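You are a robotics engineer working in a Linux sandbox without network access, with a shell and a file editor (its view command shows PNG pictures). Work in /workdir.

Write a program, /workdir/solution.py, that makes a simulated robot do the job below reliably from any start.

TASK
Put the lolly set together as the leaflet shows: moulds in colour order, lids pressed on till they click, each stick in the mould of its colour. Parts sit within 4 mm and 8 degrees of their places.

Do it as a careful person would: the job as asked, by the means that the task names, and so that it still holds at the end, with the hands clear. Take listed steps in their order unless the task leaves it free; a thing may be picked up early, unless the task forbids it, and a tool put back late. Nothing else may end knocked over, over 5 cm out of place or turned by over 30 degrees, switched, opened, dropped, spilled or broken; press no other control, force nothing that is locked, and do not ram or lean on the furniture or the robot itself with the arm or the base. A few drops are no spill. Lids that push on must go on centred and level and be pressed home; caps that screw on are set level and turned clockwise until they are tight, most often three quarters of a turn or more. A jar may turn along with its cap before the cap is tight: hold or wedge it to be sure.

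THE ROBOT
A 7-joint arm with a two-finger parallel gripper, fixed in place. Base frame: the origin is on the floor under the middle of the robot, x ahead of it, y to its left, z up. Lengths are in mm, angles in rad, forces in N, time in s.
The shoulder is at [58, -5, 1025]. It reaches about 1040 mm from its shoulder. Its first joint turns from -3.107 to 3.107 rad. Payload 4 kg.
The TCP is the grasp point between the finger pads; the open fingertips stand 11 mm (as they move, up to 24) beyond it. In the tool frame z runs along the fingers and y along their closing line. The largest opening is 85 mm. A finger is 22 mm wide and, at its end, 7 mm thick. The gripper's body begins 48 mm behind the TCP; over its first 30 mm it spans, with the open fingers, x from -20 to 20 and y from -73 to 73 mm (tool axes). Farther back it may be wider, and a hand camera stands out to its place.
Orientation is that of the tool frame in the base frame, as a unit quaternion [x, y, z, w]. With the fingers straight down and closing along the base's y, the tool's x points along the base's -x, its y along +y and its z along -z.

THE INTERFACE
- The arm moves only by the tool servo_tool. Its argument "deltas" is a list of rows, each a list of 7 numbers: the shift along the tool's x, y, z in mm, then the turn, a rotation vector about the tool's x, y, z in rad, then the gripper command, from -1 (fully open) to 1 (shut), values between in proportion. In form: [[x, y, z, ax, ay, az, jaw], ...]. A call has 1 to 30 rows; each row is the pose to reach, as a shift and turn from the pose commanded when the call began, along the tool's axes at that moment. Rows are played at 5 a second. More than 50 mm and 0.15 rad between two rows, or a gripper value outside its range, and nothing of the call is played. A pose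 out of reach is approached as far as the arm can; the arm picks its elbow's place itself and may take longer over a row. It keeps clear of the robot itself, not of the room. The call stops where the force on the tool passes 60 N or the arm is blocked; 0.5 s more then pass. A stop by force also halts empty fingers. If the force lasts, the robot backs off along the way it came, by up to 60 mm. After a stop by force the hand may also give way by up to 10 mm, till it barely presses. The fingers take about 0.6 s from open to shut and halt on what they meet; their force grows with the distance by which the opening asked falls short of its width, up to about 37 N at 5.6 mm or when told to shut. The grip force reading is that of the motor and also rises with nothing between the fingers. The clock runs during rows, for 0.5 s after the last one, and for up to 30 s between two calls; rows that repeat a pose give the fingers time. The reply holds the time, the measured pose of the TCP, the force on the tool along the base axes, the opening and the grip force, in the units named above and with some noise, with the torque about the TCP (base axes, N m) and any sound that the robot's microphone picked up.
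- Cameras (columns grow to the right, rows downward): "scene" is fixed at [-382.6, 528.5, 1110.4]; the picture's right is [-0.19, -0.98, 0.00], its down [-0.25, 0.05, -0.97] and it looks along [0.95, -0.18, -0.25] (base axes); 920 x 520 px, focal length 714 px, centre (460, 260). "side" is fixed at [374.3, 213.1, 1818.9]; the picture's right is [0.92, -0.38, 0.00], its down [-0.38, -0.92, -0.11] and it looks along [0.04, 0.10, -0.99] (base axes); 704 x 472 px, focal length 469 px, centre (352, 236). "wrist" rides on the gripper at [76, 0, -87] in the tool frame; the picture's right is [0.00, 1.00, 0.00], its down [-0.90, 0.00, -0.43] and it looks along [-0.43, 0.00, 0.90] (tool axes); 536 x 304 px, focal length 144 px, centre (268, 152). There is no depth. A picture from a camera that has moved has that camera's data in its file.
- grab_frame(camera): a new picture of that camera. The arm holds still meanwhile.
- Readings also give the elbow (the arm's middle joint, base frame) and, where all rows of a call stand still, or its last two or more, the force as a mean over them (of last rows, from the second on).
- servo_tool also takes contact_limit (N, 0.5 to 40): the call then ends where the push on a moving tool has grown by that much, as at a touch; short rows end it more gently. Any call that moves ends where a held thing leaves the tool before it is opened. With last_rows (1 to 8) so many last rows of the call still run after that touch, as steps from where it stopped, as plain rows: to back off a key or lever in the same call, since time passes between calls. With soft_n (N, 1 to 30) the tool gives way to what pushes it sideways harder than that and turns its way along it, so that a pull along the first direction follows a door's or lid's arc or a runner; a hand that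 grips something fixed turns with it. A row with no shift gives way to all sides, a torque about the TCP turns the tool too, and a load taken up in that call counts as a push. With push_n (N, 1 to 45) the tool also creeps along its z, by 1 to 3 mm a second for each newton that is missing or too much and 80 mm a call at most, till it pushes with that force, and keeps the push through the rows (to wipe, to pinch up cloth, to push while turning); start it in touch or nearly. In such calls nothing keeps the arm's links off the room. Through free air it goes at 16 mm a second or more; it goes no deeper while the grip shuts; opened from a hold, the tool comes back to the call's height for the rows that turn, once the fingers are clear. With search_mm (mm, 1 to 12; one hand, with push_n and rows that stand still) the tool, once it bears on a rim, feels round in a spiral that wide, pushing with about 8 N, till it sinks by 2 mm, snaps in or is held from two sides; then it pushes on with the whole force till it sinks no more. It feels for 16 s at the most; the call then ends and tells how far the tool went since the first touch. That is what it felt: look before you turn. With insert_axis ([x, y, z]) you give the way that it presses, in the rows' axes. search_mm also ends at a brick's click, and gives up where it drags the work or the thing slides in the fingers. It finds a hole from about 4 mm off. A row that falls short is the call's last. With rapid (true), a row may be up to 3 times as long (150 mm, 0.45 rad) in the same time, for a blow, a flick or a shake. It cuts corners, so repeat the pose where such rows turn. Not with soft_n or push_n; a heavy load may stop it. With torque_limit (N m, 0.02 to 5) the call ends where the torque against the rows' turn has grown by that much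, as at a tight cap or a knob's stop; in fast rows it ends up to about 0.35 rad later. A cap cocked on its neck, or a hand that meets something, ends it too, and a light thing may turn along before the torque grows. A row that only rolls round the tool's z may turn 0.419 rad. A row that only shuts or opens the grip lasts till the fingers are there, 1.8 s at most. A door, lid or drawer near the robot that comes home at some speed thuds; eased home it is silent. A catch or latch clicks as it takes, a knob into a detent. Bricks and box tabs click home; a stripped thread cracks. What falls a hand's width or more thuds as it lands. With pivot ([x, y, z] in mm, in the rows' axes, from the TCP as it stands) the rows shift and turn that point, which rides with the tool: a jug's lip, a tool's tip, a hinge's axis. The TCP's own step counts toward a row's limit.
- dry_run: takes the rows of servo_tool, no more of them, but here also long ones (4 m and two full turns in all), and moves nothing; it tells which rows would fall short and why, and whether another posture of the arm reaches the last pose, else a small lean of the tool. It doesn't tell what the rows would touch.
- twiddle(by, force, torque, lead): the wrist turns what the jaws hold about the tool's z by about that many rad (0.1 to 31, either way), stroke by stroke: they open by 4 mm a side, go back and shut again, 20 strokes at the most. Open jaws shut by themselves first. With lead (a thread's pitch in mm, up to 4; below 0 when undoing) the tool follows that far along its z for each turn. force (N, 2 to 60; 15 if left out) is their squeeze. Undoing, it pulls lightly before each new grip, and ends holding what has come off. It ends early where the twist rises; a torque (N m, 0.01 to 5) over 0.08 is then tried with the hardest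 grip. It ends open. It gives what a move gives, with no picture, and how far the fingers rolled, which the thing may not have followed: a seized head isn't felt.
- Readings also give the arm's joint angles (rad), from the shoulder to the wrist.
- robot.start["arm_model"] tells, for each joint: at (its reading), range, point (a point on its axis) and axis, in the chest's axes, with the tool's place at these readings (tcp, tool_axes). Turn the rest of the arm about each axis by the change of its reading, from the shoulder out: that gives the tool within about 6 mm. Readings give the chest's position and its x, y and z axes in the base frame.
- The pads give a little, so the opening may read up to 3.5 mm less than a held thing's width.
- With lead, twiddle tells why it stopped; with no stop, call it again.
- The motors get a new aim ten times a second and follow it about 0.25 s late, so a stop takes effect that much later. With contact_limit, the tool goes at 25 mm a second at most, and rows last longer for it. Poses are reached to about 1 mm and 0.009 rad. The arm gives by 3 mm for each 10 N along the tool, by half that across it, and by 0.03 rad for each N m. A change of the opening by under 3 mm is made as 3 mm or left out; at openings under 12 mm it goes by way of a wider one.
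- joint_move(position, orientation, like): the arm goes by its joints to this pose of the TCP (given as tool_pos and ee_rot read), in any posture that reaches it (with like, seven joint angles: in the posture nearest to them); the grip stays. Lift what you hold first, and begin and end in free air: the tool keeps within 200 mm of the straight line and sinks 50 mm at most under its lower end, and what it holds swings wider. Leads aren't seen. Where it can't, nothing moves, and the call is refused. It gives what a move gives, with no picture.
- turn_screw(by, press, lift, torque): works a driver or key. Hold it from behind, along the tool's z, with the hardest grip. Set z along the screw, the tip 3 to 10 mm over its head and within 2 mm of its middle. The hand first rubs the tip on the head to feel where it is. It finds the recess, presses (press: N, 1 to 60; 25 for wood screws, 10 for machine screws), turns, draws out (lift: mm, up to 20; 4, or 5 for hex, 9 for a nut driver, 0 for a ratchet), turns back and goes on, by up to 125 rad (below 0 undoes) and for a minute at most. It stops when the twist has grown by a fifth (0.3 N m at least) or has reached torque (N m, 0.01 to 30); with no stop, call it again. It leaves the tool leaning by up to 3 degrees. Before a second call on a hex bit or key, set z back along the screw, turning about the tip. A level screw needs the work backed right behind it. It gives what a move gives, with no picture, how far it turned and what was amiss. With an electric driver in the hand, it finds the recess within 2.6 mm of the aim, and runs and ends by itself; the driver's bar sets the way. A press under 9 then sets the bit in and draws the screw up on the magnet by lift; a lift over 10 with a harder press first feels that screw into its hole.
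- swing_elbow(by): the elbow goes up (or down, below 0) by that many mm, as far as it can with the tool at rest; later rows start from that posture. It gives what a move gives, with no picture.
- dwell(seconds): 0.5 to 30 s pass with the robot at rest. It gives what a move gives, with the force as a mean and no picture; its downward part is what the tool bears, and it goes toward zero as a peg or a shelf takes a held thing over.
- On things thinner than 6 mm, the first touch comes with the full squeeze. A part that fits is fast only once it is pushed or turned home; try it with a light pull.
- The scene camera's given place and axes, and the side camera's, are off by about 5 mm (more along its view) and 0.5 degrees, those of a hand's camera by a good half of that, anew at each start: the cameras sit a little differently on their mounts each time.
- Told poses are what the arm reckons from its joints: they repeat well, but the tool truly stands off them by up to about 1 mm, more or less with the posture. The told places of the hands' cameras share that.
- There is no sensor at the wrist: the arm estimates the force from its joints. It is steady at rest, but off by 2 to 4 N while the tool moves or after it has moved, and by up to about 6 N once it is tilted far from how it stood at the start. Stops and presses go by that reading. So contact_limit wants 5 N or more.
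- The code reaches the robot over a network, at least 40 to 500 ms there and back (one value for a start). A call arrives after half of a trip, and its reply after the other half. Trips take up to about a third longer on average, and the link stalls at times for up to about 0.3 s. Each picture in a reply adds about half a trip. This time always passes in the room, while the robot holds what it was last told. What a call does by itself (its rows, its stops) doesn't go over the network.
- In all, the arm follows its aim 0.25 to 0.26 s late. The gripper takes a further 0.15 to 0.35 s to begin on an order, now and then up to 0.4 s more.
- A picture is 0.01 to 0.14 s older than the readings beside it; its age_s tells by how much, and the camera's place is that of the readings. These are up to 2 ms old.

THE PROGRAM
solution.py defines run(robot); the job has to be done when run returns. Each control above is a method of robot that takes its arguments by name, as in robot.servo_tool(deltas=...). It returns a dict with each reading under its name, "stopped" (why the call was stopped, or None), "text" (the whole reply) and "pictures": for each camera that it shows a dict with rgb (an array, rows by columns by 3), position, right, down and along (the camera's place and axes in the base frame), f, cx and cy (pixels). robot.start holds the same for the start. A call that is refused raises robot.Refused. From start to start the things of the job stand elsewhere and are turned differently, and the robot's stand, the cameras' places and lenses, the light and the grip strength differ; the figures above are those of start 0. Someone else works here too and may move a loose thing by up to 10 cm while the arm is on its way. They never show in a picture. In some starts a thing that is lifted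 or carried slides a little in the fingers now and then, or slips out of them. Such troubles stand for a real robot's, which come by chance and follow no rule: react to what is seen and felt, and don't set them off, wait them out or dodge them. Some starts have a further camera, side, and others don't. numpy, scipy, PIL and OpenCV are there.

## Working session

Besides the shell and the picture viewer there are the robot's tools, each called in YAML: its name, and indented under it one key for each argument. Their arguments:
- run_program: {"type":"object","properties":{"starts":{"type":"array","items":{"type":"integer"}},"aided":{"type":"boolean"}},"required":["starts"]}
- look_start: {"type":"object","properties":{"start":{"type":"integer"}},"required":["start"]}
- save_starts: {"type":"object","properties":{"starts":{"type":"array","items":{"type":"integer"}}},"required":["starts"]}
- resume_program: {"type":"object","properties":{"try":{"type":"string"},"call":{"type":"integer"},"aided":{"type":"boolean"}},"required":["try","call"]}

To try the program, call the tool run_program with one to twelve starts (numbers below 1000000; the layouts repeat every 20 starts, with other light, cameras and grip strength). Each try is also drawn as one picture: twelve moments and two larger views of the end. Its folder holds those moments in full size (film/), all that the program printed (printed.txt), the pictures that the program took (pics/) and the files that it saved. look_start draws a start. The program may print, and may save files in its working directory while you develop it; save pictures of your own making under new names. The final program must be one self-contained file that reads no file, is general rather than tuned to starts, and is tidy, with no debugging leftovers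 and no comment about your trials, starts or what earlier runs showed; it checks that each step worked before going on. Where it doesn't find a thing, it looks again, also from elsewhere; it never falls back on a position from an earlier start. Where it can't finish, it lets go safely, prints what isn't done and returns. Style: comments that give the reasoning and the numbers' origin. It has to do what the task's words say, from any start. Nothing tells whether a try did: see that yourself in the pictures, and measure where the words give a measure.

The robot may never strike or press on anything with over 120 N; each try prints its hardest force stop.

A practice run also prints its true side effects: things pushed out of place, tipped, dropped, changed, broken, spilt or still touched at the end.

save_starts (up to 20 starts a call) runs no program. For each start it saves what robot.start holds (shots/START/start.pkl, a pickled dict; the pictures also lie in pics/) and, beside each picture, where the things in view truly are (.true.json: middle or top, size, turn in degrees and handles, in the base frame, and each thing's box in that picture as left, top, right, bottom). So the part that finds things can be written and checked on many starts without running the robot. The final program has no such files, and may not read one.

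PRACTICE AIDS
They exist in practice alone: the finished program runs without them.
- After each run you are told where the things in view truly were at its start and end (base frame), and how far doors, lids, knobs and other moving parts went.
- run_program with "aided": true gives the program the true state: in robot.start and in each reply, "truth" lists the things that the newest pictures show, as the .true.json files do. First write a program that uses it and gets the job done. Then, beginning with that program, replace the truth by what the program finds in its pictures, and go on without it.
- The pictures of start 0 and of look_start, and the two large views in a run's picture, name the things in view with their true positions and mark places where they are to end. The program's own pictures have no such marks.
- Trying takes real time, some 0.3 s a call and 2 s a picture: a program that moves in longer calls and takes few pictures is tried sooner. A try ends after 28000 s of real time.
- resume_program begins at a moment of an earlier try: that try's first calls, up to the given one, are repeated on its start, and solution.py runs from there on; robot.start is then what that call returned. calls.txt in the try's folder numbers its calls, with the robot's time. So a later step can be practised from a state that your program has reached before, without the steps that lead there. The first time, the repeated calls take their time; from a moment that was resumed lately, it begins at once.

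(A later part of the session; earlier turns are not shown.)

```bash
cd /workdir && cat src/f_scene.py
```

```text
# ----------------------------------------------------------------------------
# What stands where
# ----------------------------------------------------------------------------

def settled(place):
    """A fit that is within 5 degrees of upright is taken to stand flat."""
    return flat_pose(*place[:3, 3], yaw_of(place)) if tilt_of(place) < 0.09 else place


def facing(place, like):
    """Things that look alike both ways round are taken the way that is nearer to `like`."""
    return place if place[:3, 0] @ like[:3, 0] > 0 else place @ HALF_TURN


class Scene:
    """Everything on the table, as the hand camera has seen it."""

    def __init__(self, robot, arm):
        self.robot, self.arm, self.kin = robot, arm, arm.kin
        picture = robot.start["pictures"]["wrist"]
        self.gain = white_balance(picture["rgb"])
        self.told = inverse(arm.at) @ camera_pose(picture)
        self.mount = self.told
        self.rack = Thing("rack", RACK)
        self.moulds = [Thing(f"{colour} mould", MOULD, k) for k, colour in enumerate(COLOURS)]
        self.sticks = [Thing(f"{colour} stick", STICK, k) for k, colour in enumerate(COLOURS)]
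        self.lids = [Thing("lid", LID) for _ in COLOURS]
        self.fixtures, self.slots = [], []
        self.table = self.rim = None
        self.held, self.in_hand = None, None  # the part in the hand, and its pose in the tool frame
        self.as_taken, self.swing = None, 0.0  # that pose before any picture, and how far its tilt may be off
        self.slipped, self.slip_spot = None, None  # the last part that fell, and where the hand was then
        self.ghosts = []  # where a lid seemed to be, but a close look showed none
        self.bearing = self.kin.bearing(arm.at[:3, 3])

    def parts(self):
        return self.moulds + self.sticks + self.lids

    def things(self, *skip):
        """All that has a known place, but for what the hand holds."""
        return [thing for thing in self.fixtures + [self.rack] + self.parts()
                if thing.pose is not None and thing is not self.held and thing not in skip]

    def seat(self, shape, index):
        """Where a part of that shape belongs at that hole."""
        return self.rack.pose @ shift(PITCH * (index - 2), 0, KINDS[shape].seat)

    def seated(self, shape, index):
        """The part of that shape which is home at that hole, or None."""
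        return next((part for part in self.parts() if part.shape is shape and part.hole == index), None)

    def load(self):
        return [Solid(carry(self.in_hand, s.corners)) for s in self.held.shape.solids] if self.held else []

    def forget(self, part):
        """A loose part is then searched for; a seated one is checked in its hole."""
        if part.hole is None:
            part.pose = None

    def move_rack(self, place):
        for part in self.parts():
            if part.hole is not None:
                part.pose = place @ inverse(self.rack.pose) @ part.pose
        self.rack.pose = place

    def look(self):
        reply = self.robot.grab_frame(camera="wrist")
        self.arm.listen(reply)
        picture = reply["pictures"]["wrist"]
        # The picture's axes have more digits than the arm's quaternion.
        tool = pose(camera_pose(picture)[:3, :3] @ self.told[:3, :3].T, self.arm.at[:3, 3])
        return View(picture, self.gain, tool, self.arm.width, self.mount, self.load())

    def look_from(self, tool):
        self.arm.fly_high(tool, max(self.arm.aim[2, 3], tool[2, 3]))
        return self.look()

    # --- the first look round

    def find_table(self):
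        """Turns toward the middle of the wood, then gets its height from three pictures."""
        top = max(self.arm.at[2, 3], self.kin.shoulder[2] + 65)
        for attempt in range(10):
            view = self.look_from(self.kin.stance(self.kin.around(self.bearing, 450, top), 0.3))
            # Other furniture is wooden too, but farther off than the table's own patches lie apart.
            wood = ndimage.binary_opening(view.framed[1:-1, 1:-1] == WOOD)
            wood &= largest_patch(ndimage.binary_dilation(wood, iterations=20))
            wood = view.on_plane(np.argwhere(wood)[:, ::-1], top - 350)
            wood = wood[norm(wood[:, :2] - self.kin.shoulder[:2], axis=1) < 850]
            if len(wood) < 1500:  # no table this way; go on round, within the first joint's range
                self.bearing = wrap(self.bearing + 1.1) * 0.9
                continue
            off = np.percentile(wrap(self.kin.bearing(wood) - self.bearing), (2, 98)).mean()
            self.bearing += off
            if abs(off) < 0.1 + 0.03 * attempt:
                break
        else:
            raise Trouble("no table in sight")
        sides = [self.look_from(self.kin.stance(self.kin.around(self.bearing + side, 450, top), 0.3))
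                 for side in (0.4, -0.4)]
        # The mats, 8 mm thick, pull the estimate up by about half of that.
        self.table = table_height([sides[0], view, sides[1]], self.kin, self.bearing, top) - 5
        self.area = self.kin.around(*np.meshgrid(self.bearing + np.linspace(-1.15, 1.15, 9), (300, 960)),
                                    np.zeros((2, 9))).reshape(3, -1).T

    def tour(self, skew=0.0):
        """Pictures from an inner and an outer arc, high enough to carry a part over all others."""
        stops = [(side, 420, 0.2) for side in (-0.75, 0, 0.75)]
        stops += [(side, 630, 0.42) for side in (0.7, 0.35, 0, -0.35, -0.7)]
        height = self.table + (280 if self.held else 245)
        return [self.look_from(self.kin.stance(self.kin.around(self.bearing + side + skew, radius, height), lean))
                for side, radius, lean in stops]

    def circle(self, point):
        """Pictures all round a point. The hand leans differently in each, which is what
        tells how far along the fingers the camera sits."""
        bearing, views = self.kin.bearing(point), []
        radius = np.clip(norm(point[:2] - self.kin.shoulder[:2]), 380, 650)
        spot = self.kin.around(bearing, radius, self.table + (280 if self.held else 200))
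        for heading, roll in ((-2.0, 0.4), (-0.7, -0.4), (0.7, 0.4), (2.0, -0.4)):
            level = hand_pose(spot, bearing + np.pi + heading)
            for lean in (roll, -roll, 0):
                tool = level @ shift(-15, 0, 70) @ turn(lean, 0, 0) @ shift(0, 0, -70)
                if self.kin.reaches(tool):
                    views.append(self.look_from(tool))
                    break
        return views

    def fit_rack(self, views, start, reaches, mount_spread=1e-3):
        """Fits the rack's place and, as far as asked, how the camera sits on the hand.
        That is off by some 3 mm and 0.005 rad from what is told."""
        def place(x, view):
            return view.eye @ inverse(nudge(x[4:])) @ view.back @ start @ flat_pose(*x[:4])

        spread = np.r_[4, 4, 4, 0.03, np.array([3, 3, 4, 0.006, 0.006, 0.006]) * mount_spread]
        seated = [part for part in self.parts() if part.hole is not None]
        carried = [(start @ inverse(self.rack.pose) @ part.pose, part.shape.solids) for part in seated]
        fit = Fit(RACK, GREY, views, place, spread, carried, reaches)
        fit.pose = start @ flat_pose(*fit.x[:4])
        return fit

    def search_rack(self, views):
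        guesses = Plan(views, self.area).outline(RACK, self.table + 33, 4, 35)
        return max((self.fit_rack(nearest_views(views, guess, 5), guess, (5, 4, 3, 2), 0.5) for _, guess in guesses),
                   key=lambda fit: fit.support)

    def calibrate(self, views):
        for reaches in ((5, 4, 3, 2), (2, 1.5, 1.2), (1.2, 1.2)):
            fit = self.fit_rack(views, self.rack.pose, reaches, 1.0)
            self.rack.pose, self.mount = fit.pose, self.mount @ nudge(fit.x[4:])
            for view in views:
                view.set_mount(self.mount)
        self.table = self.rack.pose[2, 3] - 33
        return fit.support

    def badge_side(self, views):
        """Above 0 if the dark badge, 60 x 8 mm on the base plate, is on the rack's -y side."""
        votes, rack = [], bodies([self.rack])
        for side in (-1, 1):
            on, beside = (carry(self.rack.pose, box(xs, side * np.array([33.5, 35, 36.5]), [-24.5]))
                          for xs in (np.linspace(-24, 24, 12), np.r_[-60:-37:2, 38:61:2]))
            votes.append(middling([view.shade(beside, rack, 0.8) - view.shade(on, rack, 0.8) for view in views]))
        return votes[0] - votes[1]

    def find_fixtures(self, plan):
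        wood = plan.wood(self.table + 4)
        score, place = find_leaflet(plan, wood, self.table, self.bearing)
        self.fixtures = [Thing("leaflet", LEAFLET, place=place)] * bool(score > 0.65)
        for thing in self.fixtures:
            wood[thing.distance(plan.level(self.table + 0.5)) < 1] = 0
        for score, place in plan.patch(-wood, MAT.solids[0], 16, np.arange(0, np.pi, 0.035), self.table, 2, 230):
            if score > 0.9:
                fit = fit_pose(MAT, GREY, nearest_views(plan.views, place, 6), place, (4, 0.01, 1e-4, 0.03))
                self.fixtures.append(Thing("mat", MAT, place=fit.pose))
        self.fixtures += [Thing("holder", HOLDER, place=place)
                          for score, place in plan.outline(HOLDER, self.table) if score > 0.45]
        top = [plan.xy[largest_patch(wood > 0.5)]]
        top += [thing.corners()[:, :2] for thing in self.fixtures if thing.shape is MAT]
        outline = cv2.approxPolyDP(cv2.convexHull(np.vstack(top).astype(np.float32)), 5, True)
        self.rim = ConvexHull(outline[:, 0]).equations

    def off_table(self, points):
        """How far beyond the table's edge, below 0 on it."""
        return (points[..., :2] @ self.rim[:, :2].T + self.rim[:, 2]).max(-1)

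    def floor_gap(self, points):
        """How far above the table or a mat."""
        mats = [thing.distance(points) for thing in self.fixtures if thing.shape is MAT]
        return np.min([points[..., 2] - self.table, *mats], axis=0)

    def allowed(self, points):
        """Where a part can be: on the table, and not in the leaflet with its coloured drawings."""
        result = self.off_table(points) < 45
        for thing in self.fixtures:
            if thing.shape is LEAFLET:
                result &= thing.distance(points) > 8
        return result

    def over_block(self, points):
        return np.min([norm(points[..., :2] - slot[:2, 3], axis=-1) for slot in self.slots], axis=0) < 45

    def over_rack(self, points):
        return RACK.hull.distance(carry(inverse(self.rack.pose), points) * [1, 1, 0]) < 8

    def find_block(self):
        """The block lies along the row of upright sticks, which stand 47 mm apart in it."""
        spots = np.array([stick.pose[:3, 3] for stick in self.things() if stick.shape is STICK
                          and tilt_of(stick.pose) < 0.2 and not self.over_rack(stick.pose[:3, 3])])
        former = [thing.pose for thing in self.fixtures if thing.shape is BLOCK]
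        best = 2
        for a in spots:
            for b in spots:
                for index in range(5) if norm(b - a) > 40 else ():
                    block = flat_pose(*a[:2], self.table, np.arctan2(*(b - a)[1::-1])) @ shift(47 * (2 - index), 0, 0)
                    slots = [block @ shift(47 * k, 0, 60.5) for k in range(-2, 3)]
                    filled = sum(np.exp(-(norm(spots - slot[:3, 3], axis=1).min() / 6) ** 2) for slot in slots)
                    # With sticks missing at an end the row is ambiguous: the block has then not moved far.
                    filled -= sum(norm((block - place)[:2, 3]) for place in former) / 500
                    if filled > best:
                        best, found = filled, (block, slots)
        if best > 2:
            self.fixtures = [thing for thing in self.fixtures if thing.shape is not BLOCK]
            self.fixtures.append(Thing("block", BLOCK, place=found[0]))
            self.slots = found[1]

    def first_survey(self):
        self.find_table()
        for skew in (0, 0.15, -0.15):
            views = self.tour(skew)
            self.rack.pose = self.search_rack(views).pose
            views += self.circle(self.rack.pose[:3, 3])
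            support, badge = self.calibrate(views), self.badge_side(views)
            if support > 0.5 and abs(badge) > 0.2:
                break
        else:
            raise Trouble("the rack or its badge can't be made out")
        if badge < 0:
            self.rack.pose = self.rack.pose @ HALF_TURN
        self.find_fixtures(Plan(views, self.area))
        self.find_parts(views)
        self.find_block()
        self.find_parts(views)
        self.look_closer([part for part in self.parts() if part.pose is not None and tilt_of(part.pose) > 0.6], views)

    # --- finding the parts, at first and whenever one has moved

    def fit_near(self, thing, views, guess, spread=(2, 1.5, 0.03, 0.05), reaches=(3, 2, 1.5)):
        return fit_pose(thing.shape, thing.label, nearest_views(views, guess) or views[-1:], guess, spread,
                        bodies(self.things(thing)), reaches)

    def confirm(self, part, views, guess, least=0.38):
        """The part's fit near the guess, if it is there. Edges of the wrong colour give a
        support of 0.2 at the most; a lid has no colour to go by."""
        fit = self.fit_near(part, views, guess)
        LOG('confirm', part.name, len(views), fit)
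        return fit if fit.seen > 20 and fit.support > (0.5 if part.shape is LID else least) else None

    def gone(self, thing, views):
        """True only if the pictures show its place well, and without it."""
        fit = self.fit_near(thing, views, thing.pose, reaches=(2, 1.5))
        LOG('gone', thing.name, len(views), fit)
        return fit.seen > (80 if thing is self.rack else 30) and fit.support < 0.15

    def check(self, view, trusted=()):
        """Someone else works here too: all that the picture shows nearby must still be in place."""
        for thing in self.things(*self.fixtures, *trusted):
            if thing.hole is None and norm(thing.pose[:3, 3] - view.eye[:3, 3]) < 320 and self.gone(thing, [view]):
                raise Trouble(f"the {thing.name} has been moved")

    def fit_lid(self, views, place, others):
        """Tries it flat and askew on a mat's edge; failing that, leaning and on edge."""
        screens, near = bodies(others), nearest_views(views, place)
        askew = [place @ turn(0.3 * np.cos(a), 0.3 * np.sin(a), 0) for a in np.arange(6) * np.pi / 3]
        fit = best_fit(LID, GREY, views, [raised(place, 4), raised(place, -4)] + askew, screens)
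        if fit.support < 0.55:
            steep = [raised(place, up) @ turn(*way, 0) for up in (0, 8)
                     for way in ((0, 1.57), (0, 0.8), (0, -0.8), (0.7, 0), (-0.7, 0))]
            fit = max(fit, best_fit(LID, GREY, views, steep, screens), key=lambda f: f.support)
        turned = right_side_up(fit.pose, views, screens)
        if turned is not fit.pose:
            fit = fit_pose(LID, GREY, near, turned, (2, 1, 0.03, 0.05), screens, (2, 1.5))
        if place[2, 3] < self.table + 22 and (fit.support < 0.65 or tilt_of(fit.pose) > 0.6):
            # The thin rim of an upturned lid shows its tilt badly; most likely it lies flat.
            height = self.table + 6.8 + 8 * (self.floor_gap(np.r_[place[:2, 3], self.table + 4]) < 0)
            flat = fit_pose(LID, GREY, near, at_height(place, height) @ UPTURN, (5, 0.7, 0.01, 0.15), screens)
            if flat.support > fit.support - 0.1 and right_side_up(flat.pose, views, screens) is flat.pose:
                fit = flat
        # It has to rest on something, and a few edges are easily met by chance.
        skin = carry(fit.pose, LID.skin)
        borne = min(self.floor_gap(skin).min(), *(thing.distance(skin).min() for thing in others)) < 5
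        fit.merit = fit.support * fit.seen / (fit.seen + 40) if borne and not intrudes(LID, fit.pose, others) else 0
        return fit

    def find_lids(self, views, lids, hints):
        """Searches the table first. A lid that has slipped may also lie on the block, on
        the rack's plate or on the moulds. The heights are those of its middle there."""
        others, found = self.things(), []
        plan = Plan(views, self.area, [thing for thing in others if thing.shape is not LEAFLET])
        levels = [(11, self.allowed)]
        if self.slipped:
            levels += [(73, self.over_rack), (109, self.over_rack)] + [(49, self.over_block)] * bool(self.slots)
        tried = list(self.ghosts)
        for height, allowed in levels:
            for place in hints + lid_spots(plan, self.table + height, allowed):
                middle = place[:3, 3]
                if (sum(fit.merit > 0.45 for fit in found) > len(lids)
                        or any(norm(middle - spot) < 12 for spot in tried)
                        or any(thing.distance(middle + 7 * UP) < 4 for thing in others if thing.shape is not MAT)):
                    continue
                fit = self.fit_lid(views, place, others)
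                tried += [middle, fit.pose[:3, 3]] if fit.merit > 0.45 else [middle]
                LOG('lid?', middle, '->', fit.pose[:3, 3], round(np.degrees(tilt_of(fit.pose))), round(fit.merit, 2), fit)
                if fit.merit > 0.3:
                    found.append(fit)
            if sum(fit.merit > 0.45 for fit in found) >= len(lids):
                break
        for lid in lids:
            best = max(found, key=lambda fit: fit.merit, default=None)
            lid.pose = best and settled(best.pose)
            found = [fit for fit in found if norm((fit.pose - best.pose)[:3, 3]) > 18]

    def find_parts(self, views, hints=()):
        """Returns the parts that had to be searched for and were found."""
        loose = [part for part in self.parts() if part.hole is None and part is not self.held]
        faint = {}  # fits at the known places, in case a search finds no better one
        for part in loose:
            guesses = [part.pose] if part.pose is not None else []
            if part.shape is STICK:  # it may stand in a slot of the block or of a lid
                slots = self.slots + [lid.pose for lid in self.lids if lid.hole is not None]
                guesses = [slot for slot in slots if not guesses or norm((slot - guesses[0])[:3, 3]) < 25] + guesses
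            fits = [fit for fit in (self.confirm(part, views, guess, 0.24) for guess in guesses) if fit]
            faint[part] = fits[:1]
            part.pose = next((settled(fit.pose) for fit in fits if fit.support > 0.38), None)
        lost = [part for part in loose if part.pose is None]
        lids, coloured = ([part for part in lost if (part.shape is LID) == which] for which in (True, False))
        space = ColourSpace(Plan(views, self.area), self.table, self.allowed) if coloured else None
        for part in coloured:
            fit = max(faint[part] + space.find(part, self.things()), key=lambda f: f.support, default=None)
            part.pose = settled(fit.pose) if fit and fit.support > 0.22 else None
        if lids:
            self.find_lids(views, lids, list(hints))
        return [part for part in lost if part.pose is not None]

    def look_closer(self, parts, views):
        """From afar, a part that lies or leans is easily taken the wrong way round."""
        hints = [part.pose for part in parts[:3] if part.shape is LID]
        for part in parts[:3]:
            views = views + self.circle(part.pose[:3, 3])
            part.pose = None
        if parts:
            self.find_parts(views, hints)

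    def move_stack(self, top, place):
        """Moves a seated mould or lid there, and with it all else that is at its hole."""
        change, spot = place @ inverse(top.pose), top.pose[:3, 3]
        for part in self.things(self.rack, *self.fixtures):
            if part.hole == top.hole or (part.shape is STICK and norm(part.pose[:3, 3] - spot) < 8):
                part.pose = change @ part.pose

    def check_hole(self, index, views):
        """What was put there may be gone. Or it may lean: a mould that is knocked tips
        about the rack's top plate, its foot slides, and it stays so."""
        top = self.seated(LID, index) or self.seated(MOULD, index)
        if not top:
            return
        hole, upright = self.rack.pose @ shift(PITCH * (index - 2), 0, 32), self.seat(top.shape, index)
        fit = self.fit_near(top, views, top.pose)
        for lean in product(np.arange(-2, 3) / 10, np.arange(-3, 4) / 10) if fit.support < 0.55 else ():
            guess = facing(hole @ turn(*lean, 0) @ inverse(hole) @ upright, top.pose)
            fit = max(fit, self.fit_near(top, views, guess, (3, 1.5, 0.08, 0.06), (4, 3, 2, 1.5)),
                      key=lambda f: f.support - 0.1 * tilt_of(f.pose))
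        LOG('lean', top.name, index, (fit.pose - upright)[:3, 3], round(tilt_of(fit.pose), 2), fit)
        if fit.seen > 30 and fit.support > 0.45 and norm((fit.pose - top.pose)[:3, 3]) + 30 * tilt_of(fit.pose) > 2.5:
            self.move_stack(top, fit.pose)
        for part in filter(None, (self.seated(shape, index) for shape in (STICK, LID, MOULD))):
            if not self.gone(part, views) and (part.shape is not MOULD or top is not part or tilt_of(part.pose) < 0.09):
                break  # what bears a part that is in place is there too, though little of it may show
            part.hole = None

    def survey(self, skew):
        """Looks round again, after something has moved or dropped."""
        views = self.tour(skew)
        fit = self.fit_rack(nearest_views(views, self.rack.pose, 5), self.rack.pose, (3, 2, 1.5))
        LOG('survey rack', '', len(views), fit)
        if fit.support < 0.35:
            fit = max(fit, self.search_rack(views), key=lambda f: f.support)
        self.move_rack(facing(fit.pose, self.rack.pose))
        for index in range(5):
            self.check_hole(index, views)
        found = self.find_parts(views)
        if self.slipped is not None and self.slipped.pose is None:  # something tall may hide it
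            views += self.circle(self.slip_spot)
            found += self.find_parts(views)
        self.look_closer([part for part in found if part.shape is LID or tilt_of(part.pose) > 0.1], views)
        self.find_block()

    def fit_in_hand(self, view, doubtful=False):
        """Updates how the held part sits between the pads; tells whether it has slid.
        The pads fix three of its freedoms. One picture tells the other three apart only
        poorly, so a freer explanation has to be clearly the better one."""
        bare, part = copy(view), self.held
        bare.hand = view.fingers
        down = -view.tool[2, :3] * [1, 0, 1]

        def attempt(start, play, swing, sink, reaches=(5, 4, 3, 2, 1.5, 1.2)):
            def place(x, _=None):
                return shift(*down * x[6] + [0, 0, 10]) @ nudge(x) @ shift(0, 0, -10) @ start

            fit = Fit(part.shape, part.label, [bare], lambda x, v: v.tool @ place(x),
                      (play, 0.3, play, 0.008, swing, 0.012, sink), (), reaches)
            fit.pose = place(fit.x)
            return fit

        def better(old, new, margin):
            LOG('hand', part.name, old, '|', new)
            wins = new.support > max(old.support + margin, 0.4) and new.support * new.seen >= old.support * old.seen
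            return new if wins else old

        best = steady = better(*(attempt(start, 0.5, self.swing, 0.3, (2.5, 1.5, 1.2))
                                 for start in (self.as_taken, self.in_hand)), 0.04)
        for depth in (0, 10, 20):
            if not depth or best.support < 0.45:
                best = better(best, attempt(shift(*down * depth) @ steady.pose, 0.5, self.swing, 5), 0.07)
        # A stick shows little but its thin blade, which looks much the same at any swing.
        if part.shape is not STICK or doubtful or best.support < 0.15:
            margin = 0.2 if part.shape is STICK else 0.07
            best = better(best, attempt(self.in_hand, 5, 0.2, 0.3), margin)
            if best.support < 0.4:
                for x, z, swing in product((0, -6, 6), (0, 7, 14), (0, -0.25, 0.25, -0.5, 0.5)):
                    start = shift(x, 0, z + 10) @ turn(0, swing, 0) @ shift(0, 0, -10) @ self.in_hand
                    best = better(best, attempt(start, 5, 0.2, 0.3, (5, 3, 2, 1.2)), margin)
        if best.support < 0.25:
            return False
        change, self.in_hand = inverse(self.in_hand) @ best.pose, best.pose
        return norm(change[:3, 3]) > 3 or norm(rotvec(change)) > 0.06
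```

```bash
cd /workdir && cat src/g_plan.py
```

```text
# ----------------------------------------------------------------------------
# Choosing grips, places and ways
# ----------------------------------------------------------------------------

# How each kind of part is handled.
#   seat      height of its middle over the rack's middle, once it is home
#   entry     how far above that it first meets the hole, mould or slot
#   lean      the most that the hand may lean there; lids need a straight push
#   axis      the better closing line: 0 across its thin way, 1 across its wide way
#   points    (height on its axis, reach of the fingertips beyond that) of the grips
#   rests     turns about its x and y in which it lies or stands by itself
Kind = namedtuple("Kind", "seat entry lean axis points rests")
KINDS = {
    MOULD: Kind(23.0, 55.0, 1.1, 1, [*product((33, 25), (10, 6, 2, -2)), *product((0, -25), (5, 1))],
                [(0, 0), (0, 1.53), (1.53, 0), (0, np.pi)]),
    LID: Kind(67.3, 7.5, 0.5, 1, [(0, depth) for depth in (4.5, 3, 1.5, 0, -1.5)],
              [(0, 0), (0, np.pi / 2), (0, np.pi)]),
    STICK: Kind(66.0, 60.0, 0.95, 0, [(36, 10), *product((40, 28), (3, 0, -3)), *product((16, -12, -32), [3])],
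                [(0, np.pi / 2)]),
}
HOVER = 14.0  # a part waits this far above its entry
CLEAR = 45.0  # this far up the hand is clear of a part, and a part of the 30 mm deep block
OVERHEAD = 140.0  # at this height over the table the fingertips clear all loose parts

# A place to put a part. `index` is the hole of the rack, or None for a rest on the way.
Target = namedtuple("Target", "pose entry index worth")
Move = namedtuple("Move", "score part grip opening target release")
Push = namedtuple("Push", "score part start end stroke")


@lru_cache(maxsize=None)
def section(shape, axis):
    """Points about 2 mm apart on the plane between the pads, and the thickness at each.
    What is under 6 mm thick is left out: the opening would not tell it from an empty hand."""
    rows = []
    for body in shape.solids:
        spans = [np.linspace(low, high, 2 * int((high - low) / 2 + 0.7) + 1)[1::2] for low, high in zip(body.low, body.high)]
        spans[axis] = [0.0]
        points, faces = box(*spans), body.planes[body.planes[:, axis] > 0.1]
        thickness = -2 * ((points @ faces[:, :3].T + faces[:, 3]) / faces[:, axis]).max(1)
        rows.append(np.c_[points, thickness][(body.distance(points) < 0) & (thickness > 6)])
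    return np.vstack(rows)[:, :3], np.vstack(rows)[:, 3]


class Grip:
    """`hold` is the tool's pose in the part's frame; the pads close along the part's `axis`."""

    def __init__(self, shape, axis, hold):
        self.axis, self.hold = axis, hold
        points, thickness = section(shape, axis)
        x, _, z = carry(inverse(hold), points).T
        tip = fingertip(thickness.max())
        under = (abs(x) < 10) & (z < tip) & (z > tip - 38)
        self.width = round(thickness[under].max() if under.any() else thickness.max())
        self.area = 4.0 * (under & (thickness > self.width - 5)).sum()


@lru_cache(maxsize=None)
def grips_of(shape):
    """Both closing lines, the camera on either side, the fingers from all round."""
    grips = []
    angles = np.radians([4, 9, 16, 24, 32, 38, 45, 52, 58, 74, 90, 106, 122, 129, 135, 142, 150, 165])
    for axis, side, angle, (height, depth) in product((0, 1), (1, -1), [0, np.pi, *angles, *-angles],
                                                      KINDS[shape].points):
        closing = np.eye(3)[axis]
        fingers = carry(turn(*closing * angle), -UP)
        hold = pose(np.array([np.cross(side * closing, fingers), side * closing, fingers]).T, height * UP)
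        grips.append(Grip(shape, axis, hold @ shift(0, 0, depth - fingertip(section(shape, axis)[1].max()))))
    return [grip for grip in grips if grip.area >= 70]


def backed_off(tool, distance):
    """Out the way the open hand comes in: square to its closing line first, then straight up."""
    way = UP - tool[2, 1] * tool[:3, 1]
    return raised(shift(*way / norm(way) * min(distance, 20)) @ tool, max(distance - 20, 0))


def corners_of(solids):
    return np.vstack([solid.corners for solid in solids])


def touching(tool, point):
    """The tool shifted so that the lowest part of the shut fingertips is at the point."""
    tips = carry(tool, corners_of(hand_solids(0)[:4]))
    low = tips[:, 2].min()
    return shift(*point - np.r_[tips[tips[:, 2] < low + 1, :2].mean(0), low]) @ tool


def leaning_hands(pos, headings):
    leans = [(lean * np.cos(toward), lean * np.sin(toward), 0)
             for lean, toward in product((0.15, 0.3, 0.42, 0.52, 0.62), np.arange(36) * np.pi / 18)]
    return [hand_pose(pos, heading, lean) for heading, lean in product(headings, [(0, 0, 0)] + leans)]


def gap_to(cloud, tool, solids, most):
    """The least distance from bodies on the tool to the points, or `most` if it is more."""
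    local = carry(inverse(tool), cloud)
    low, high = np.min([s.low for s in solids], 0), np.max([s.high for s in solids], 0)
    local = local[((local > low - most) & (local < high + most)).all(1)]
    for solid in solids:
        near = local[((local > solid.low - most) & (local < solid.high + most)).all(1)]
        if len(near):
            most = min(most, solid.distance(near).min())
    return most


class Planner:
    def __init__(self, scene):
        self.scene, self.kin = scene, scene.kin
        self.failed = []  # (part, tool pose) of grips and approaches that went wrong
        self.aside = []  # parts that are thought away, to see whether moving them would help

    def cloud(self, *skip):
        """Points on everything that the hand could hit; mats count as floor."""
        return np.vstack([carry(thing.pose, thing.shape.skin)
                          for thing in self.scene.things(*skip, *self.aside) if thing.shape is not MAT])

    def off_floor(self, tool, hand):
        """The fingertips may come within 2 mm of it; the hand's body is known less well."""
        return all(self.scene.floor_gap(carry(tool, corners_of(solids))).min() > least
                   for solids, least in ((hand[:4], 2), (hand[4:], 12)))

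    def room(self, tool, grip, cloud):
        """(clearance, opening) for the hand to come or go at this pose. The cloud includes
        the part itself, so that a wide opening wins wherever the neighbours allow it."""
        cloud = cloud[norm(cloud - tool[:3, 3], axis=1) < 380]
        shut = hand_solids(grip.width)
        if not self.off_floor(tool, shut):
            return -1, None
        # A hand that leans far brings its body down, whose shape is known only roughly.
        margin = 40 * max(np.arccos(-tool[2, 2].clip(-1, 1)) - 0.6, 0)
        best, limit = (-1, None), gap_to(cloud, tool, shut[4:], 8.0 + margin) - margin
        for spare in (18, 12, 8):
            gap, hand = limit, hand_solids(grip.width + spare)
            if min(gap, spare / 2) <= max(best[0], 2.5):
                break
            for distance in (0, 18, CLEAR):
                gap = gap_to(cloud, backed_off(tool, distance), hand, gap) if gap > 2.5 else gap
            if gap > max(best[0], 2.5) and self.off_floor(tool, hand):
                best = gap, grip.width + spare
        return best

    def comfort(self, part, tools, rise, most_lean):
        """A score for each tool pose that needs no look at the neighbours; -inf if the
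        arm can't go there and straight up from there."""
        lean = np.arccos(np.clip(-tools[:, 2, 2], -1, 1))
        able = self.kin.reaches(tools) & self.kin.reaches(raised(tools, rise))
        able &= (lean < most_lean) & (abs(tools[:, 2, 1]) < 0.6)
        # There may be a wall at the table's end: the wrist stays over the table or near the robot.
        wrist = tools[:, :3, 3] - self.kin.hand * tools[:, :3, 2]
        able &= ((self.scene.off_table(wrist) < np.maximum(self.scene.off_table(tools[:, :3, 3]) + 30, -20))
                 | (norm(wrist[:, :2] - self.kin.shoulder[:2], axis=1) < 430))
        slack, twist, _, roll = self.kin.posture(raised(tools, rise))
        score = -lean / most_lean - 0.05 * abs(roll) - 0.2 * twist - 0.02 * np.maximum(35 - slack, 0)
        # What has gone wrong once is avoided, and what has gone wrong twice is given up.
        failures = sum((abs(tools - tool) < [0.25, 0.25, 0.25, 25]).all((1, 2))
                       for other, tool in self.failed if other is part)
        return np.where(able & (failures < 2), score - 1.5 * failures, -np.inf)

    def best(self, places, targets, grip=None):
        """The best Move of one of the (part, pose) pairs to one of the targets, or None.
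        With a grip, the part is in the hand already. It is the same either way round."""
        if not targets:
            return None
        targets = targets + [target._replace(pose=target.pose @ HALF_TURN) for target in targets]
        shape, held = places[0][0].shape, grip is not None
        kind, grips = KINDS[shape], [grip] if held else grips_of(shape)
        holds = np.array([g.hold for g in grips])
        firmness = np.array([1.5 * min(g.area / 280, 1) + 0.4 * (g.axis == kind.axis) for g in grips])
        picks = np.array([np.zeros(1) if held else self.comfort(part, place @ holds, CLEAR, 1.45)
                          for part, place in places])
        puts = np.array([target.worth + self.comfort(places[0][0], target.pose @ holds, max(target.entry + HOVER, CLEAR),
                                                     1.5 if target.index is None else kind.lean) for target in targets])
        scores = picks[:, None] + puts + firmness

        @lru_cache(maxsize=None)
        def surroundings(p, t):
            part, place = places[p]
            return np.vstack([self.cloud(part), carry(place if t is None else targets[t].pose, shape.skin)])

        @lru_cache(maxsize=None)
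        def room(p, t, g):
            place = places[p][1] if t is None else targets[t].pose
            return self.room(place @ holds[g], grips[g], surroundings(p, t))

        # Clearances are dear, and add 4 at the most: stop when that can't help the rest.
        best = None
        for flat in np.argsort(-scores, axis=None):
            p, t, g = np.unravel_index(flat, scores.shape)
            if scores[p, t, g] + 4 <= (best.score + 0.05 if best else -np.inf):
                break
            gap_in, opening = (8, None) if held else room(p, None, g)
            gap_out, release = room(p, t, g) if gap_in > 0 else (-1, None)
            score = scores[p, t, g] + 0.3 * gap_in + 0.2 * gap_out
            if gap_out > 0 and (best is None or score > best.score):
                best = Move(score, places[p][0], grips[g], opening, targets[t], release)
        return best

    def vacant(self, part, place):
        return all(other.distance(place[:3, 3]) > 12 for other in self.scene.things(part) if other.shape is part.shape)

    def goals(self, part, index, worth=0.0):
        """A list with the part's place at that hole, or an empty one if another is there."""
        place = self.scene.seat(part.shape, index)
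        return [Target(place, KINDS[part.shape].entry, index, worth)] if self.vacant(part, place) else []

    def parking(self, stick):
        """A stick can wait upright in any finished lid but its own, which is the leaflet's
        last step. Best is one away from the open moulds, whose own stick is not parked too."""
        scene, targets = self.scene, []
        for index, owner in enumerate(scene.sticks):
            if owner is not stick and scene.seated(LID, index):
                crowded = any(not scene.seated(LID, k) for k in (index - 1, index + 1) if 0 <= k < 5)
                parked = owner.pose is not None and scene.over_rack(owner.pose[:3, 3])
                targets += self.goals(stick, index, -0.5 * crowded - 1.0 * parked)
        return targets

    def open_spots(self, part, ways):
        """Targets on the table for each (turn, lift, worth): at a few open spots which are
        level under all of the part. Far ones are for a hand that leans outward."""
        scene = self.scene
        spots = np.array([self.kin.around(scene.bearing + side, radius, scene.table + 4)
                          for side in np.arange(-1.0, 1.0, 0.025) for radius in range(400, 830, 12)])
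        free, level = -scene.off_table(spots), np.inf
        for thing in scene.things(part):
            outside = (abs(carry(inverse(thing.pose), spots)[:, :2]) - thing.shape.hull.high[:2]).max(1)
            if thing.shape is MAT:
                level = np.minimum(level, abs(outside))
            else:
                free = np.minimum(free, outside if thing.shape in (RACK, HOLDER) else thing.distance(spots))
        radii = norm(spots[:, :2] - self.kin.shoulder[:2], axis=1)
        targets = []
        for way, lift, value in ways:
            corners = carry(way, part.shape.corners)
            foot = norm(corners[:, :2], axis=1).max()
            merit = np.where(np.minimum(free - 10, level - 3) > foot, np.minimum(free, 110), -np.inf)
            for radius in (560, 740, 560, 740):
                if np.isfinite(merit.max()):
                    spot = spots[np.argmax(merit - 0.2 * abs(radii - radius))]
                    merit[norm(spots - spot, axis=1) < 100] = -np.inf
                    height = scene.table + 8 * (self.scene.floor_gap(spot) < 0) - corners[:, 2].min() + lift
                    targets += [Target(flat_pose(*spot[:2], height, yaw) @ way, 8.0, None, value)
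                                for yaw in np.arange(6 if abs(way[2, 2]) > 0.99 else 12) * np.pi / 6]
        return targets

    def tips(self, part, grip):
        """For a held part that can't be brought into any of its rests: it is let go as
        flat and as low as the hand can get it, and tips over the last bit by itself."""
        ways = [turn(*np.eye(3)[grip.axis] * angle) for angle in np.arange(13) * np.pi / 12]
        return self.open_spots(part, [(way, lift, (carry(way, part.shape.corners)[:, 2].min() - 2 * lift) / 8)
                                      for way, lift in product(ways, (0, 10))])

    def rests(self, part):
        """Places to put a part down and take it anew; for a stick also the block's empty slots."""
        scene = self.scene
        ways = [turn(*tilt, 0) for tilt in KINDS[part.shape].rests]
        targets = self.open_spots(part, [(way, 0, 0) for way in ways if way[2, 2] > min(part.pose[2, 2], 0) - 0.5])
        if part.shape is STICK:
            targets += [Target(slot, 30.0, None, 0.0) for slot in scene.slots
                        if all(other.distance(slot[:3, 3]) > 15 for other in scene.things() if other.shape in KINDS)]
        return targets

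    def can_take(self, part, place):
        return self.best([(part, place)], [Target(place, 0.0, None, 0.0)])

    def detour(self, part, goals, grip=None):
        """The first Move of the shortest chain of rests that ends at one of the goals:
        a part that lies the wrong way is turned and stood up step by step."""
        if not grip and not self.can_take(part, part.pose):
            return None
        rests = left = self.rests(part)
        while goals:
            onward = [self.best([(part, rest.pose)], goals) for rest in left]
            leading = [rest._replace(worth=move.score - 5) for rest, move in zip(left, onward) if move]
            left = [rest for rest, move in zip(left, onward) if not move]
            if not leading:
                break
            move = self.best([(part, part.pose)], leading, grip)
            if move:
                return move
            goals = sorted(leading, key=lambda rest: -rest.worth)[:30]
        return self.best([(part, None)], rests, grip) if grip else None

    def clearing(self, part, urgent):
        """For a part that is hemmed in, as behind the row of sticks: a Move that takes its
        nearest neighbour away, if that makes for a clearly better grip. Unless it is
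        urgent, only sticks are moved, and only to where they can stay upright."""
        def apart(thing):
            return norm((thing.pose - part.pose)[:2, 3])

        near = sorted((other for other in self.scene.things(part) if other.shape in KINDS and other.hole is None
                       and apart(other) < 140 and (urgent or other.shape is STICK)), key=apart)
        now = self.can_take(part, part.pose)
        self.aside = near
        freed = self.can_take(part, part.pose)
        self.aside = []
        if not freed or (now and freed.score < now.score + (0.5 if urgent else 1.6)):
            return None
        for other in near:
            for targets in (self.parking(other) if other.shape is STICK else [], self.rests(other) if urgent else []):
                move = self.best([(other, other.pose)], [target for target in targets if apart(target) > 140])
                if move:
                    return move
        return None

    def presser(self, lid):
        """The best tool pose with the shut fingertips on the middle of a lid, or None."""
        top = carry(lid.pose, LID.hull.high * UP)
        tools = np.array([touching(tool, top) for tool in leaning_hands(top, np.arange(8) * np.pi / 4)])
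        scores, cloud = self.comfort(lid, tools, 25, 0.5), self.cloud(lid)
        return next((tools[k] for k in np.argsort(-scores)
                     if np.isfinite(scores[k]) and gap_to(cloud, tools[k], hand_solids(0), 6.0) > 5), None)

    def pushing(self, part):
        """For a flat part that no grip reaches, as beside the rack: the best Push that
        brings it within reach, or None. It is pushed from the side, since any weight on
        it would take the loose mat along."""
        scene, others = self.scene, [thing for thing in self.scene.things(part) if thing.shape is not MAT]

        def footing(place):
            return np.array([self.scene.floor_gap(carry(place, points)).min() for points in (part.shape.skin, [(0, 0, 0)])])

        pushes = []
        for face in (side * axis for axis in part.pose[:3, :3].T if abs(axis[2]) < 0.5 for side in (1, -1)):
            face = face * [1, 1, 0] / norm(face[:2])
            hands = self.pushers(part, face)
            for veer in (0, 0.22, -0.22):  # a flat finger keeps the face square up to this angle
                left, good = hands, 0
                for length in range(15, 240, 15):
                    stroke = carry(turn(0, 0, veer), face) * length
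                    place = shift(*stroke) @ part.pose
                    left = [(score, start, end) for score, start, end in left
                            if self.finger_room(part, shift(*stroke) @ end) > 3]
                    if (not left or good > 2 or abs(footing(place) - footing(part.pose)).max() > 2.5
                            or scene.off_table(place[:3, 3]) > -35
                            or min(other.distance(carry(place, part.shape.skin)).min() for other in others) < 3):
                        break
                    # It may turn a little on the way, so it should end well inside a good stretch.
                    move = self.can_take(part, place)
                    good = good + 1 if move else 0
                    if move:
                        score, start, end = left[0]
                        score += move.score + 0.5 * good - length / 100 - 2 * abs(veer)
                        pushes.append(Push(score, part, start, shift(*stroke) @ end, stroke))
        return max(pushes, key=first, default=None)

    def finger_room(self, part, tool):
        """How far the shut hand is from all but the part, up to 12 mm; -1 if it can't be there."""
        if not np.isfinite(self.comfort(part, tool[None], 20, 1.0)[0]) or not self.off_floor(tool, hand_solids(0)):
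            return -1
        return min(gap_to(self.cloud(part), raised(tool, up), hand_solids(0), 12.0) for up in (0, 25))

    def pushers(self, part, face):
        """The best few (score, start, touch) of the shut hand, its fingertips 3 mm over
        the floor: where it comes down behind the part, and where it meets the part."""
        hand, own = hand_solids(0), carry(part.pose, part.shape.skin)
        middle = carry(part.pose, part.shape.solids[0].middle)
        behind = middle + face * (((own - middle) @ face).min() - 4)
        around = np.r_[behind[:2], self.scene.table + 4] + box(both(20), both(20), [0])
        behind[2] = self.scene.table + 3 + 8 * (self.scene.floor_gap(around).min() < 0)
        headings = np.arctan2(face[1], face[0]) + np.add.outer(np.arange(4) * np.pi / 2, (0, 0.15, -0.15)).ravel()
        tools = np.array([touching(tool, behind) for tool in leaning_hands(behind, headings)])
        askew = abs(tools[:, :3, :2].transpose(0, 2, 1) @ face).min(1)  # a flat side should meet the part
        scores = self.comfort(part, tools, 20, 1.0) - 2 * askew
        found = []
        for k, aside in product(np.argsort(-scores), (0, 5, -5)):
            if not np.isfinite(scores[k]) or len(found) >= 40:
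                break
            start = shift(*np.cross(UP, face) * aside) @ tools[k]
            if self.finger_room(part, start) > 3:
                for _ in range(20):
                    if gap_to(own, start, hand, 5.0) > 4:
                        break
                    start = shift(*-1.5 * face) @ start
                gap = self.finger_room(part, start)
                if gap > 3:
                    found.append((scores[k] + gap / 3 - abs(aside) / 10, start, shift(*5 * face) @ start))
        return sorted(found, key=first, reverse=True)[:8]

    def way_out(self, part, tool, solids):
        """The corners of a gripped part's way up. One that does not stand in a hole may have
        to be drawn aside first, as from under the rack's top plate, or along its own length."""
        height = CLEAR + 25 * self.scene.over_rack(part.pose[:3, 3])  # there it is up to 60 mm deep
        ways = [[backed_off(tool, 20), backed_off(tool, height)]]
        if part.shape is LID or tilt_of(part.pose) > 0.1:
            draws = [(length * np.cos(toward), length * np.sin(toward), 4)
                     for length, toward in product((10, 22, 40), np.arange(12) * np.pi / 6)]
            ways += [[raised(tool, 4), shift(*draw) @ tool, shift(*draw[:2], height) @ tool] for draw in draws]
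            if tilt_of(part.pose) < 0.6:
                ways.append([shift(*part.pose[:3, 2] * height) @ tool])
        cloud = self.cloud(part)

        def cost(way):
            steps = [step for a, b in zip([tool] + way, way) for step in between(a, b, 5)]
            if not all(self.kin.reaches(corner) for corner in way) and way is not ways[0]:
                return np.inf
            return sum((4 - gap_to(cloud, step, solids, 4.0)) ** 2 for step in steps) + len(steps) + 8 * (way is not ways[0])

        return ways[0] if cost(ways[0]) < 25 else min(ways, key=cost)

    def headroom(self, tool, hand, load, cloud, need):
        """The least height at which hand and load keep that far off everything. Under the
        load it is twice as much, since that may slide down in the fingers."""
        corners = corners_of(hand + load)
        for height in np.arange(tool[2, 3], self.scene.table + 400, 6 if load else 12):
            here = self.kin.within_reach(at_height(tool, height))
            if (self.scene.floor_gap(carry(here, corners)).min() >= need and gap_to(cloud, here, hand + load, 16.0) >= need
                    and (not load or gap_to(cloud, raised(here, -need), load, 16.0) >= need)):
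                return height
        raise Trouble("there is no free way")

    def route(self, arm, end, load):
        """Rows to `end` that keep the hand and its load 15 mm off everything; only close to
        the two ends may it be less. The empty hand stays above the height of a mould, in
        case one has been put in its way. A load goes low and away from the table's edge,
        so that it stays on the table if it should slip."""
        scene, start, cloud = self.scene, arm.aim, self.cloud()
        hand = hand_solids(round(arm.width))
        inward = np.array([np.cos(scene.bearing), np.sin(scene.bearing), 0])
        ways = []
        for bulge in (0, 50, 100) if load and norm((end - start)[:2, 3]) > 100 else (0,):
            stations, heights = arm.across(start, end, bulge * inward, 22.0 if load else 30.0), []
            for tool in stations[1:-1]:
                aside = min(norm((tool - p)[:2, 3]) + 100 * norm((tool - p)[:3, :3], 2) for p in (start, end))
                least = min(start[2, 3], end[2, 3]) - 15 if load else scene.table + OVERHEAD
                heights.append(self.headroom(at_height(tool, least), hand, load, cloud, min(15, 0.5 * aside - 1)))
            # Each stretch is as high as both its ends need, and short dips are not worth it.
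            heights = ndimage.maximum_filter1d([start[2, 3], *heights, end[2, 3]], 3)
            poses = arm.path(stations, ndimage.grey_closing(heights, 5))
            places = np.array([tool[:3, 3] for tool in poses])
            # What falls may bounce about half as far as it fell.
            risk = np.exp(scene.off_table(places) / (0.5 * abs(places[:, 2] - scene.table) + 5)) + 0.01
            ways.append((risk.sum(), poses))
        return min(ways, key=first)[1]
```

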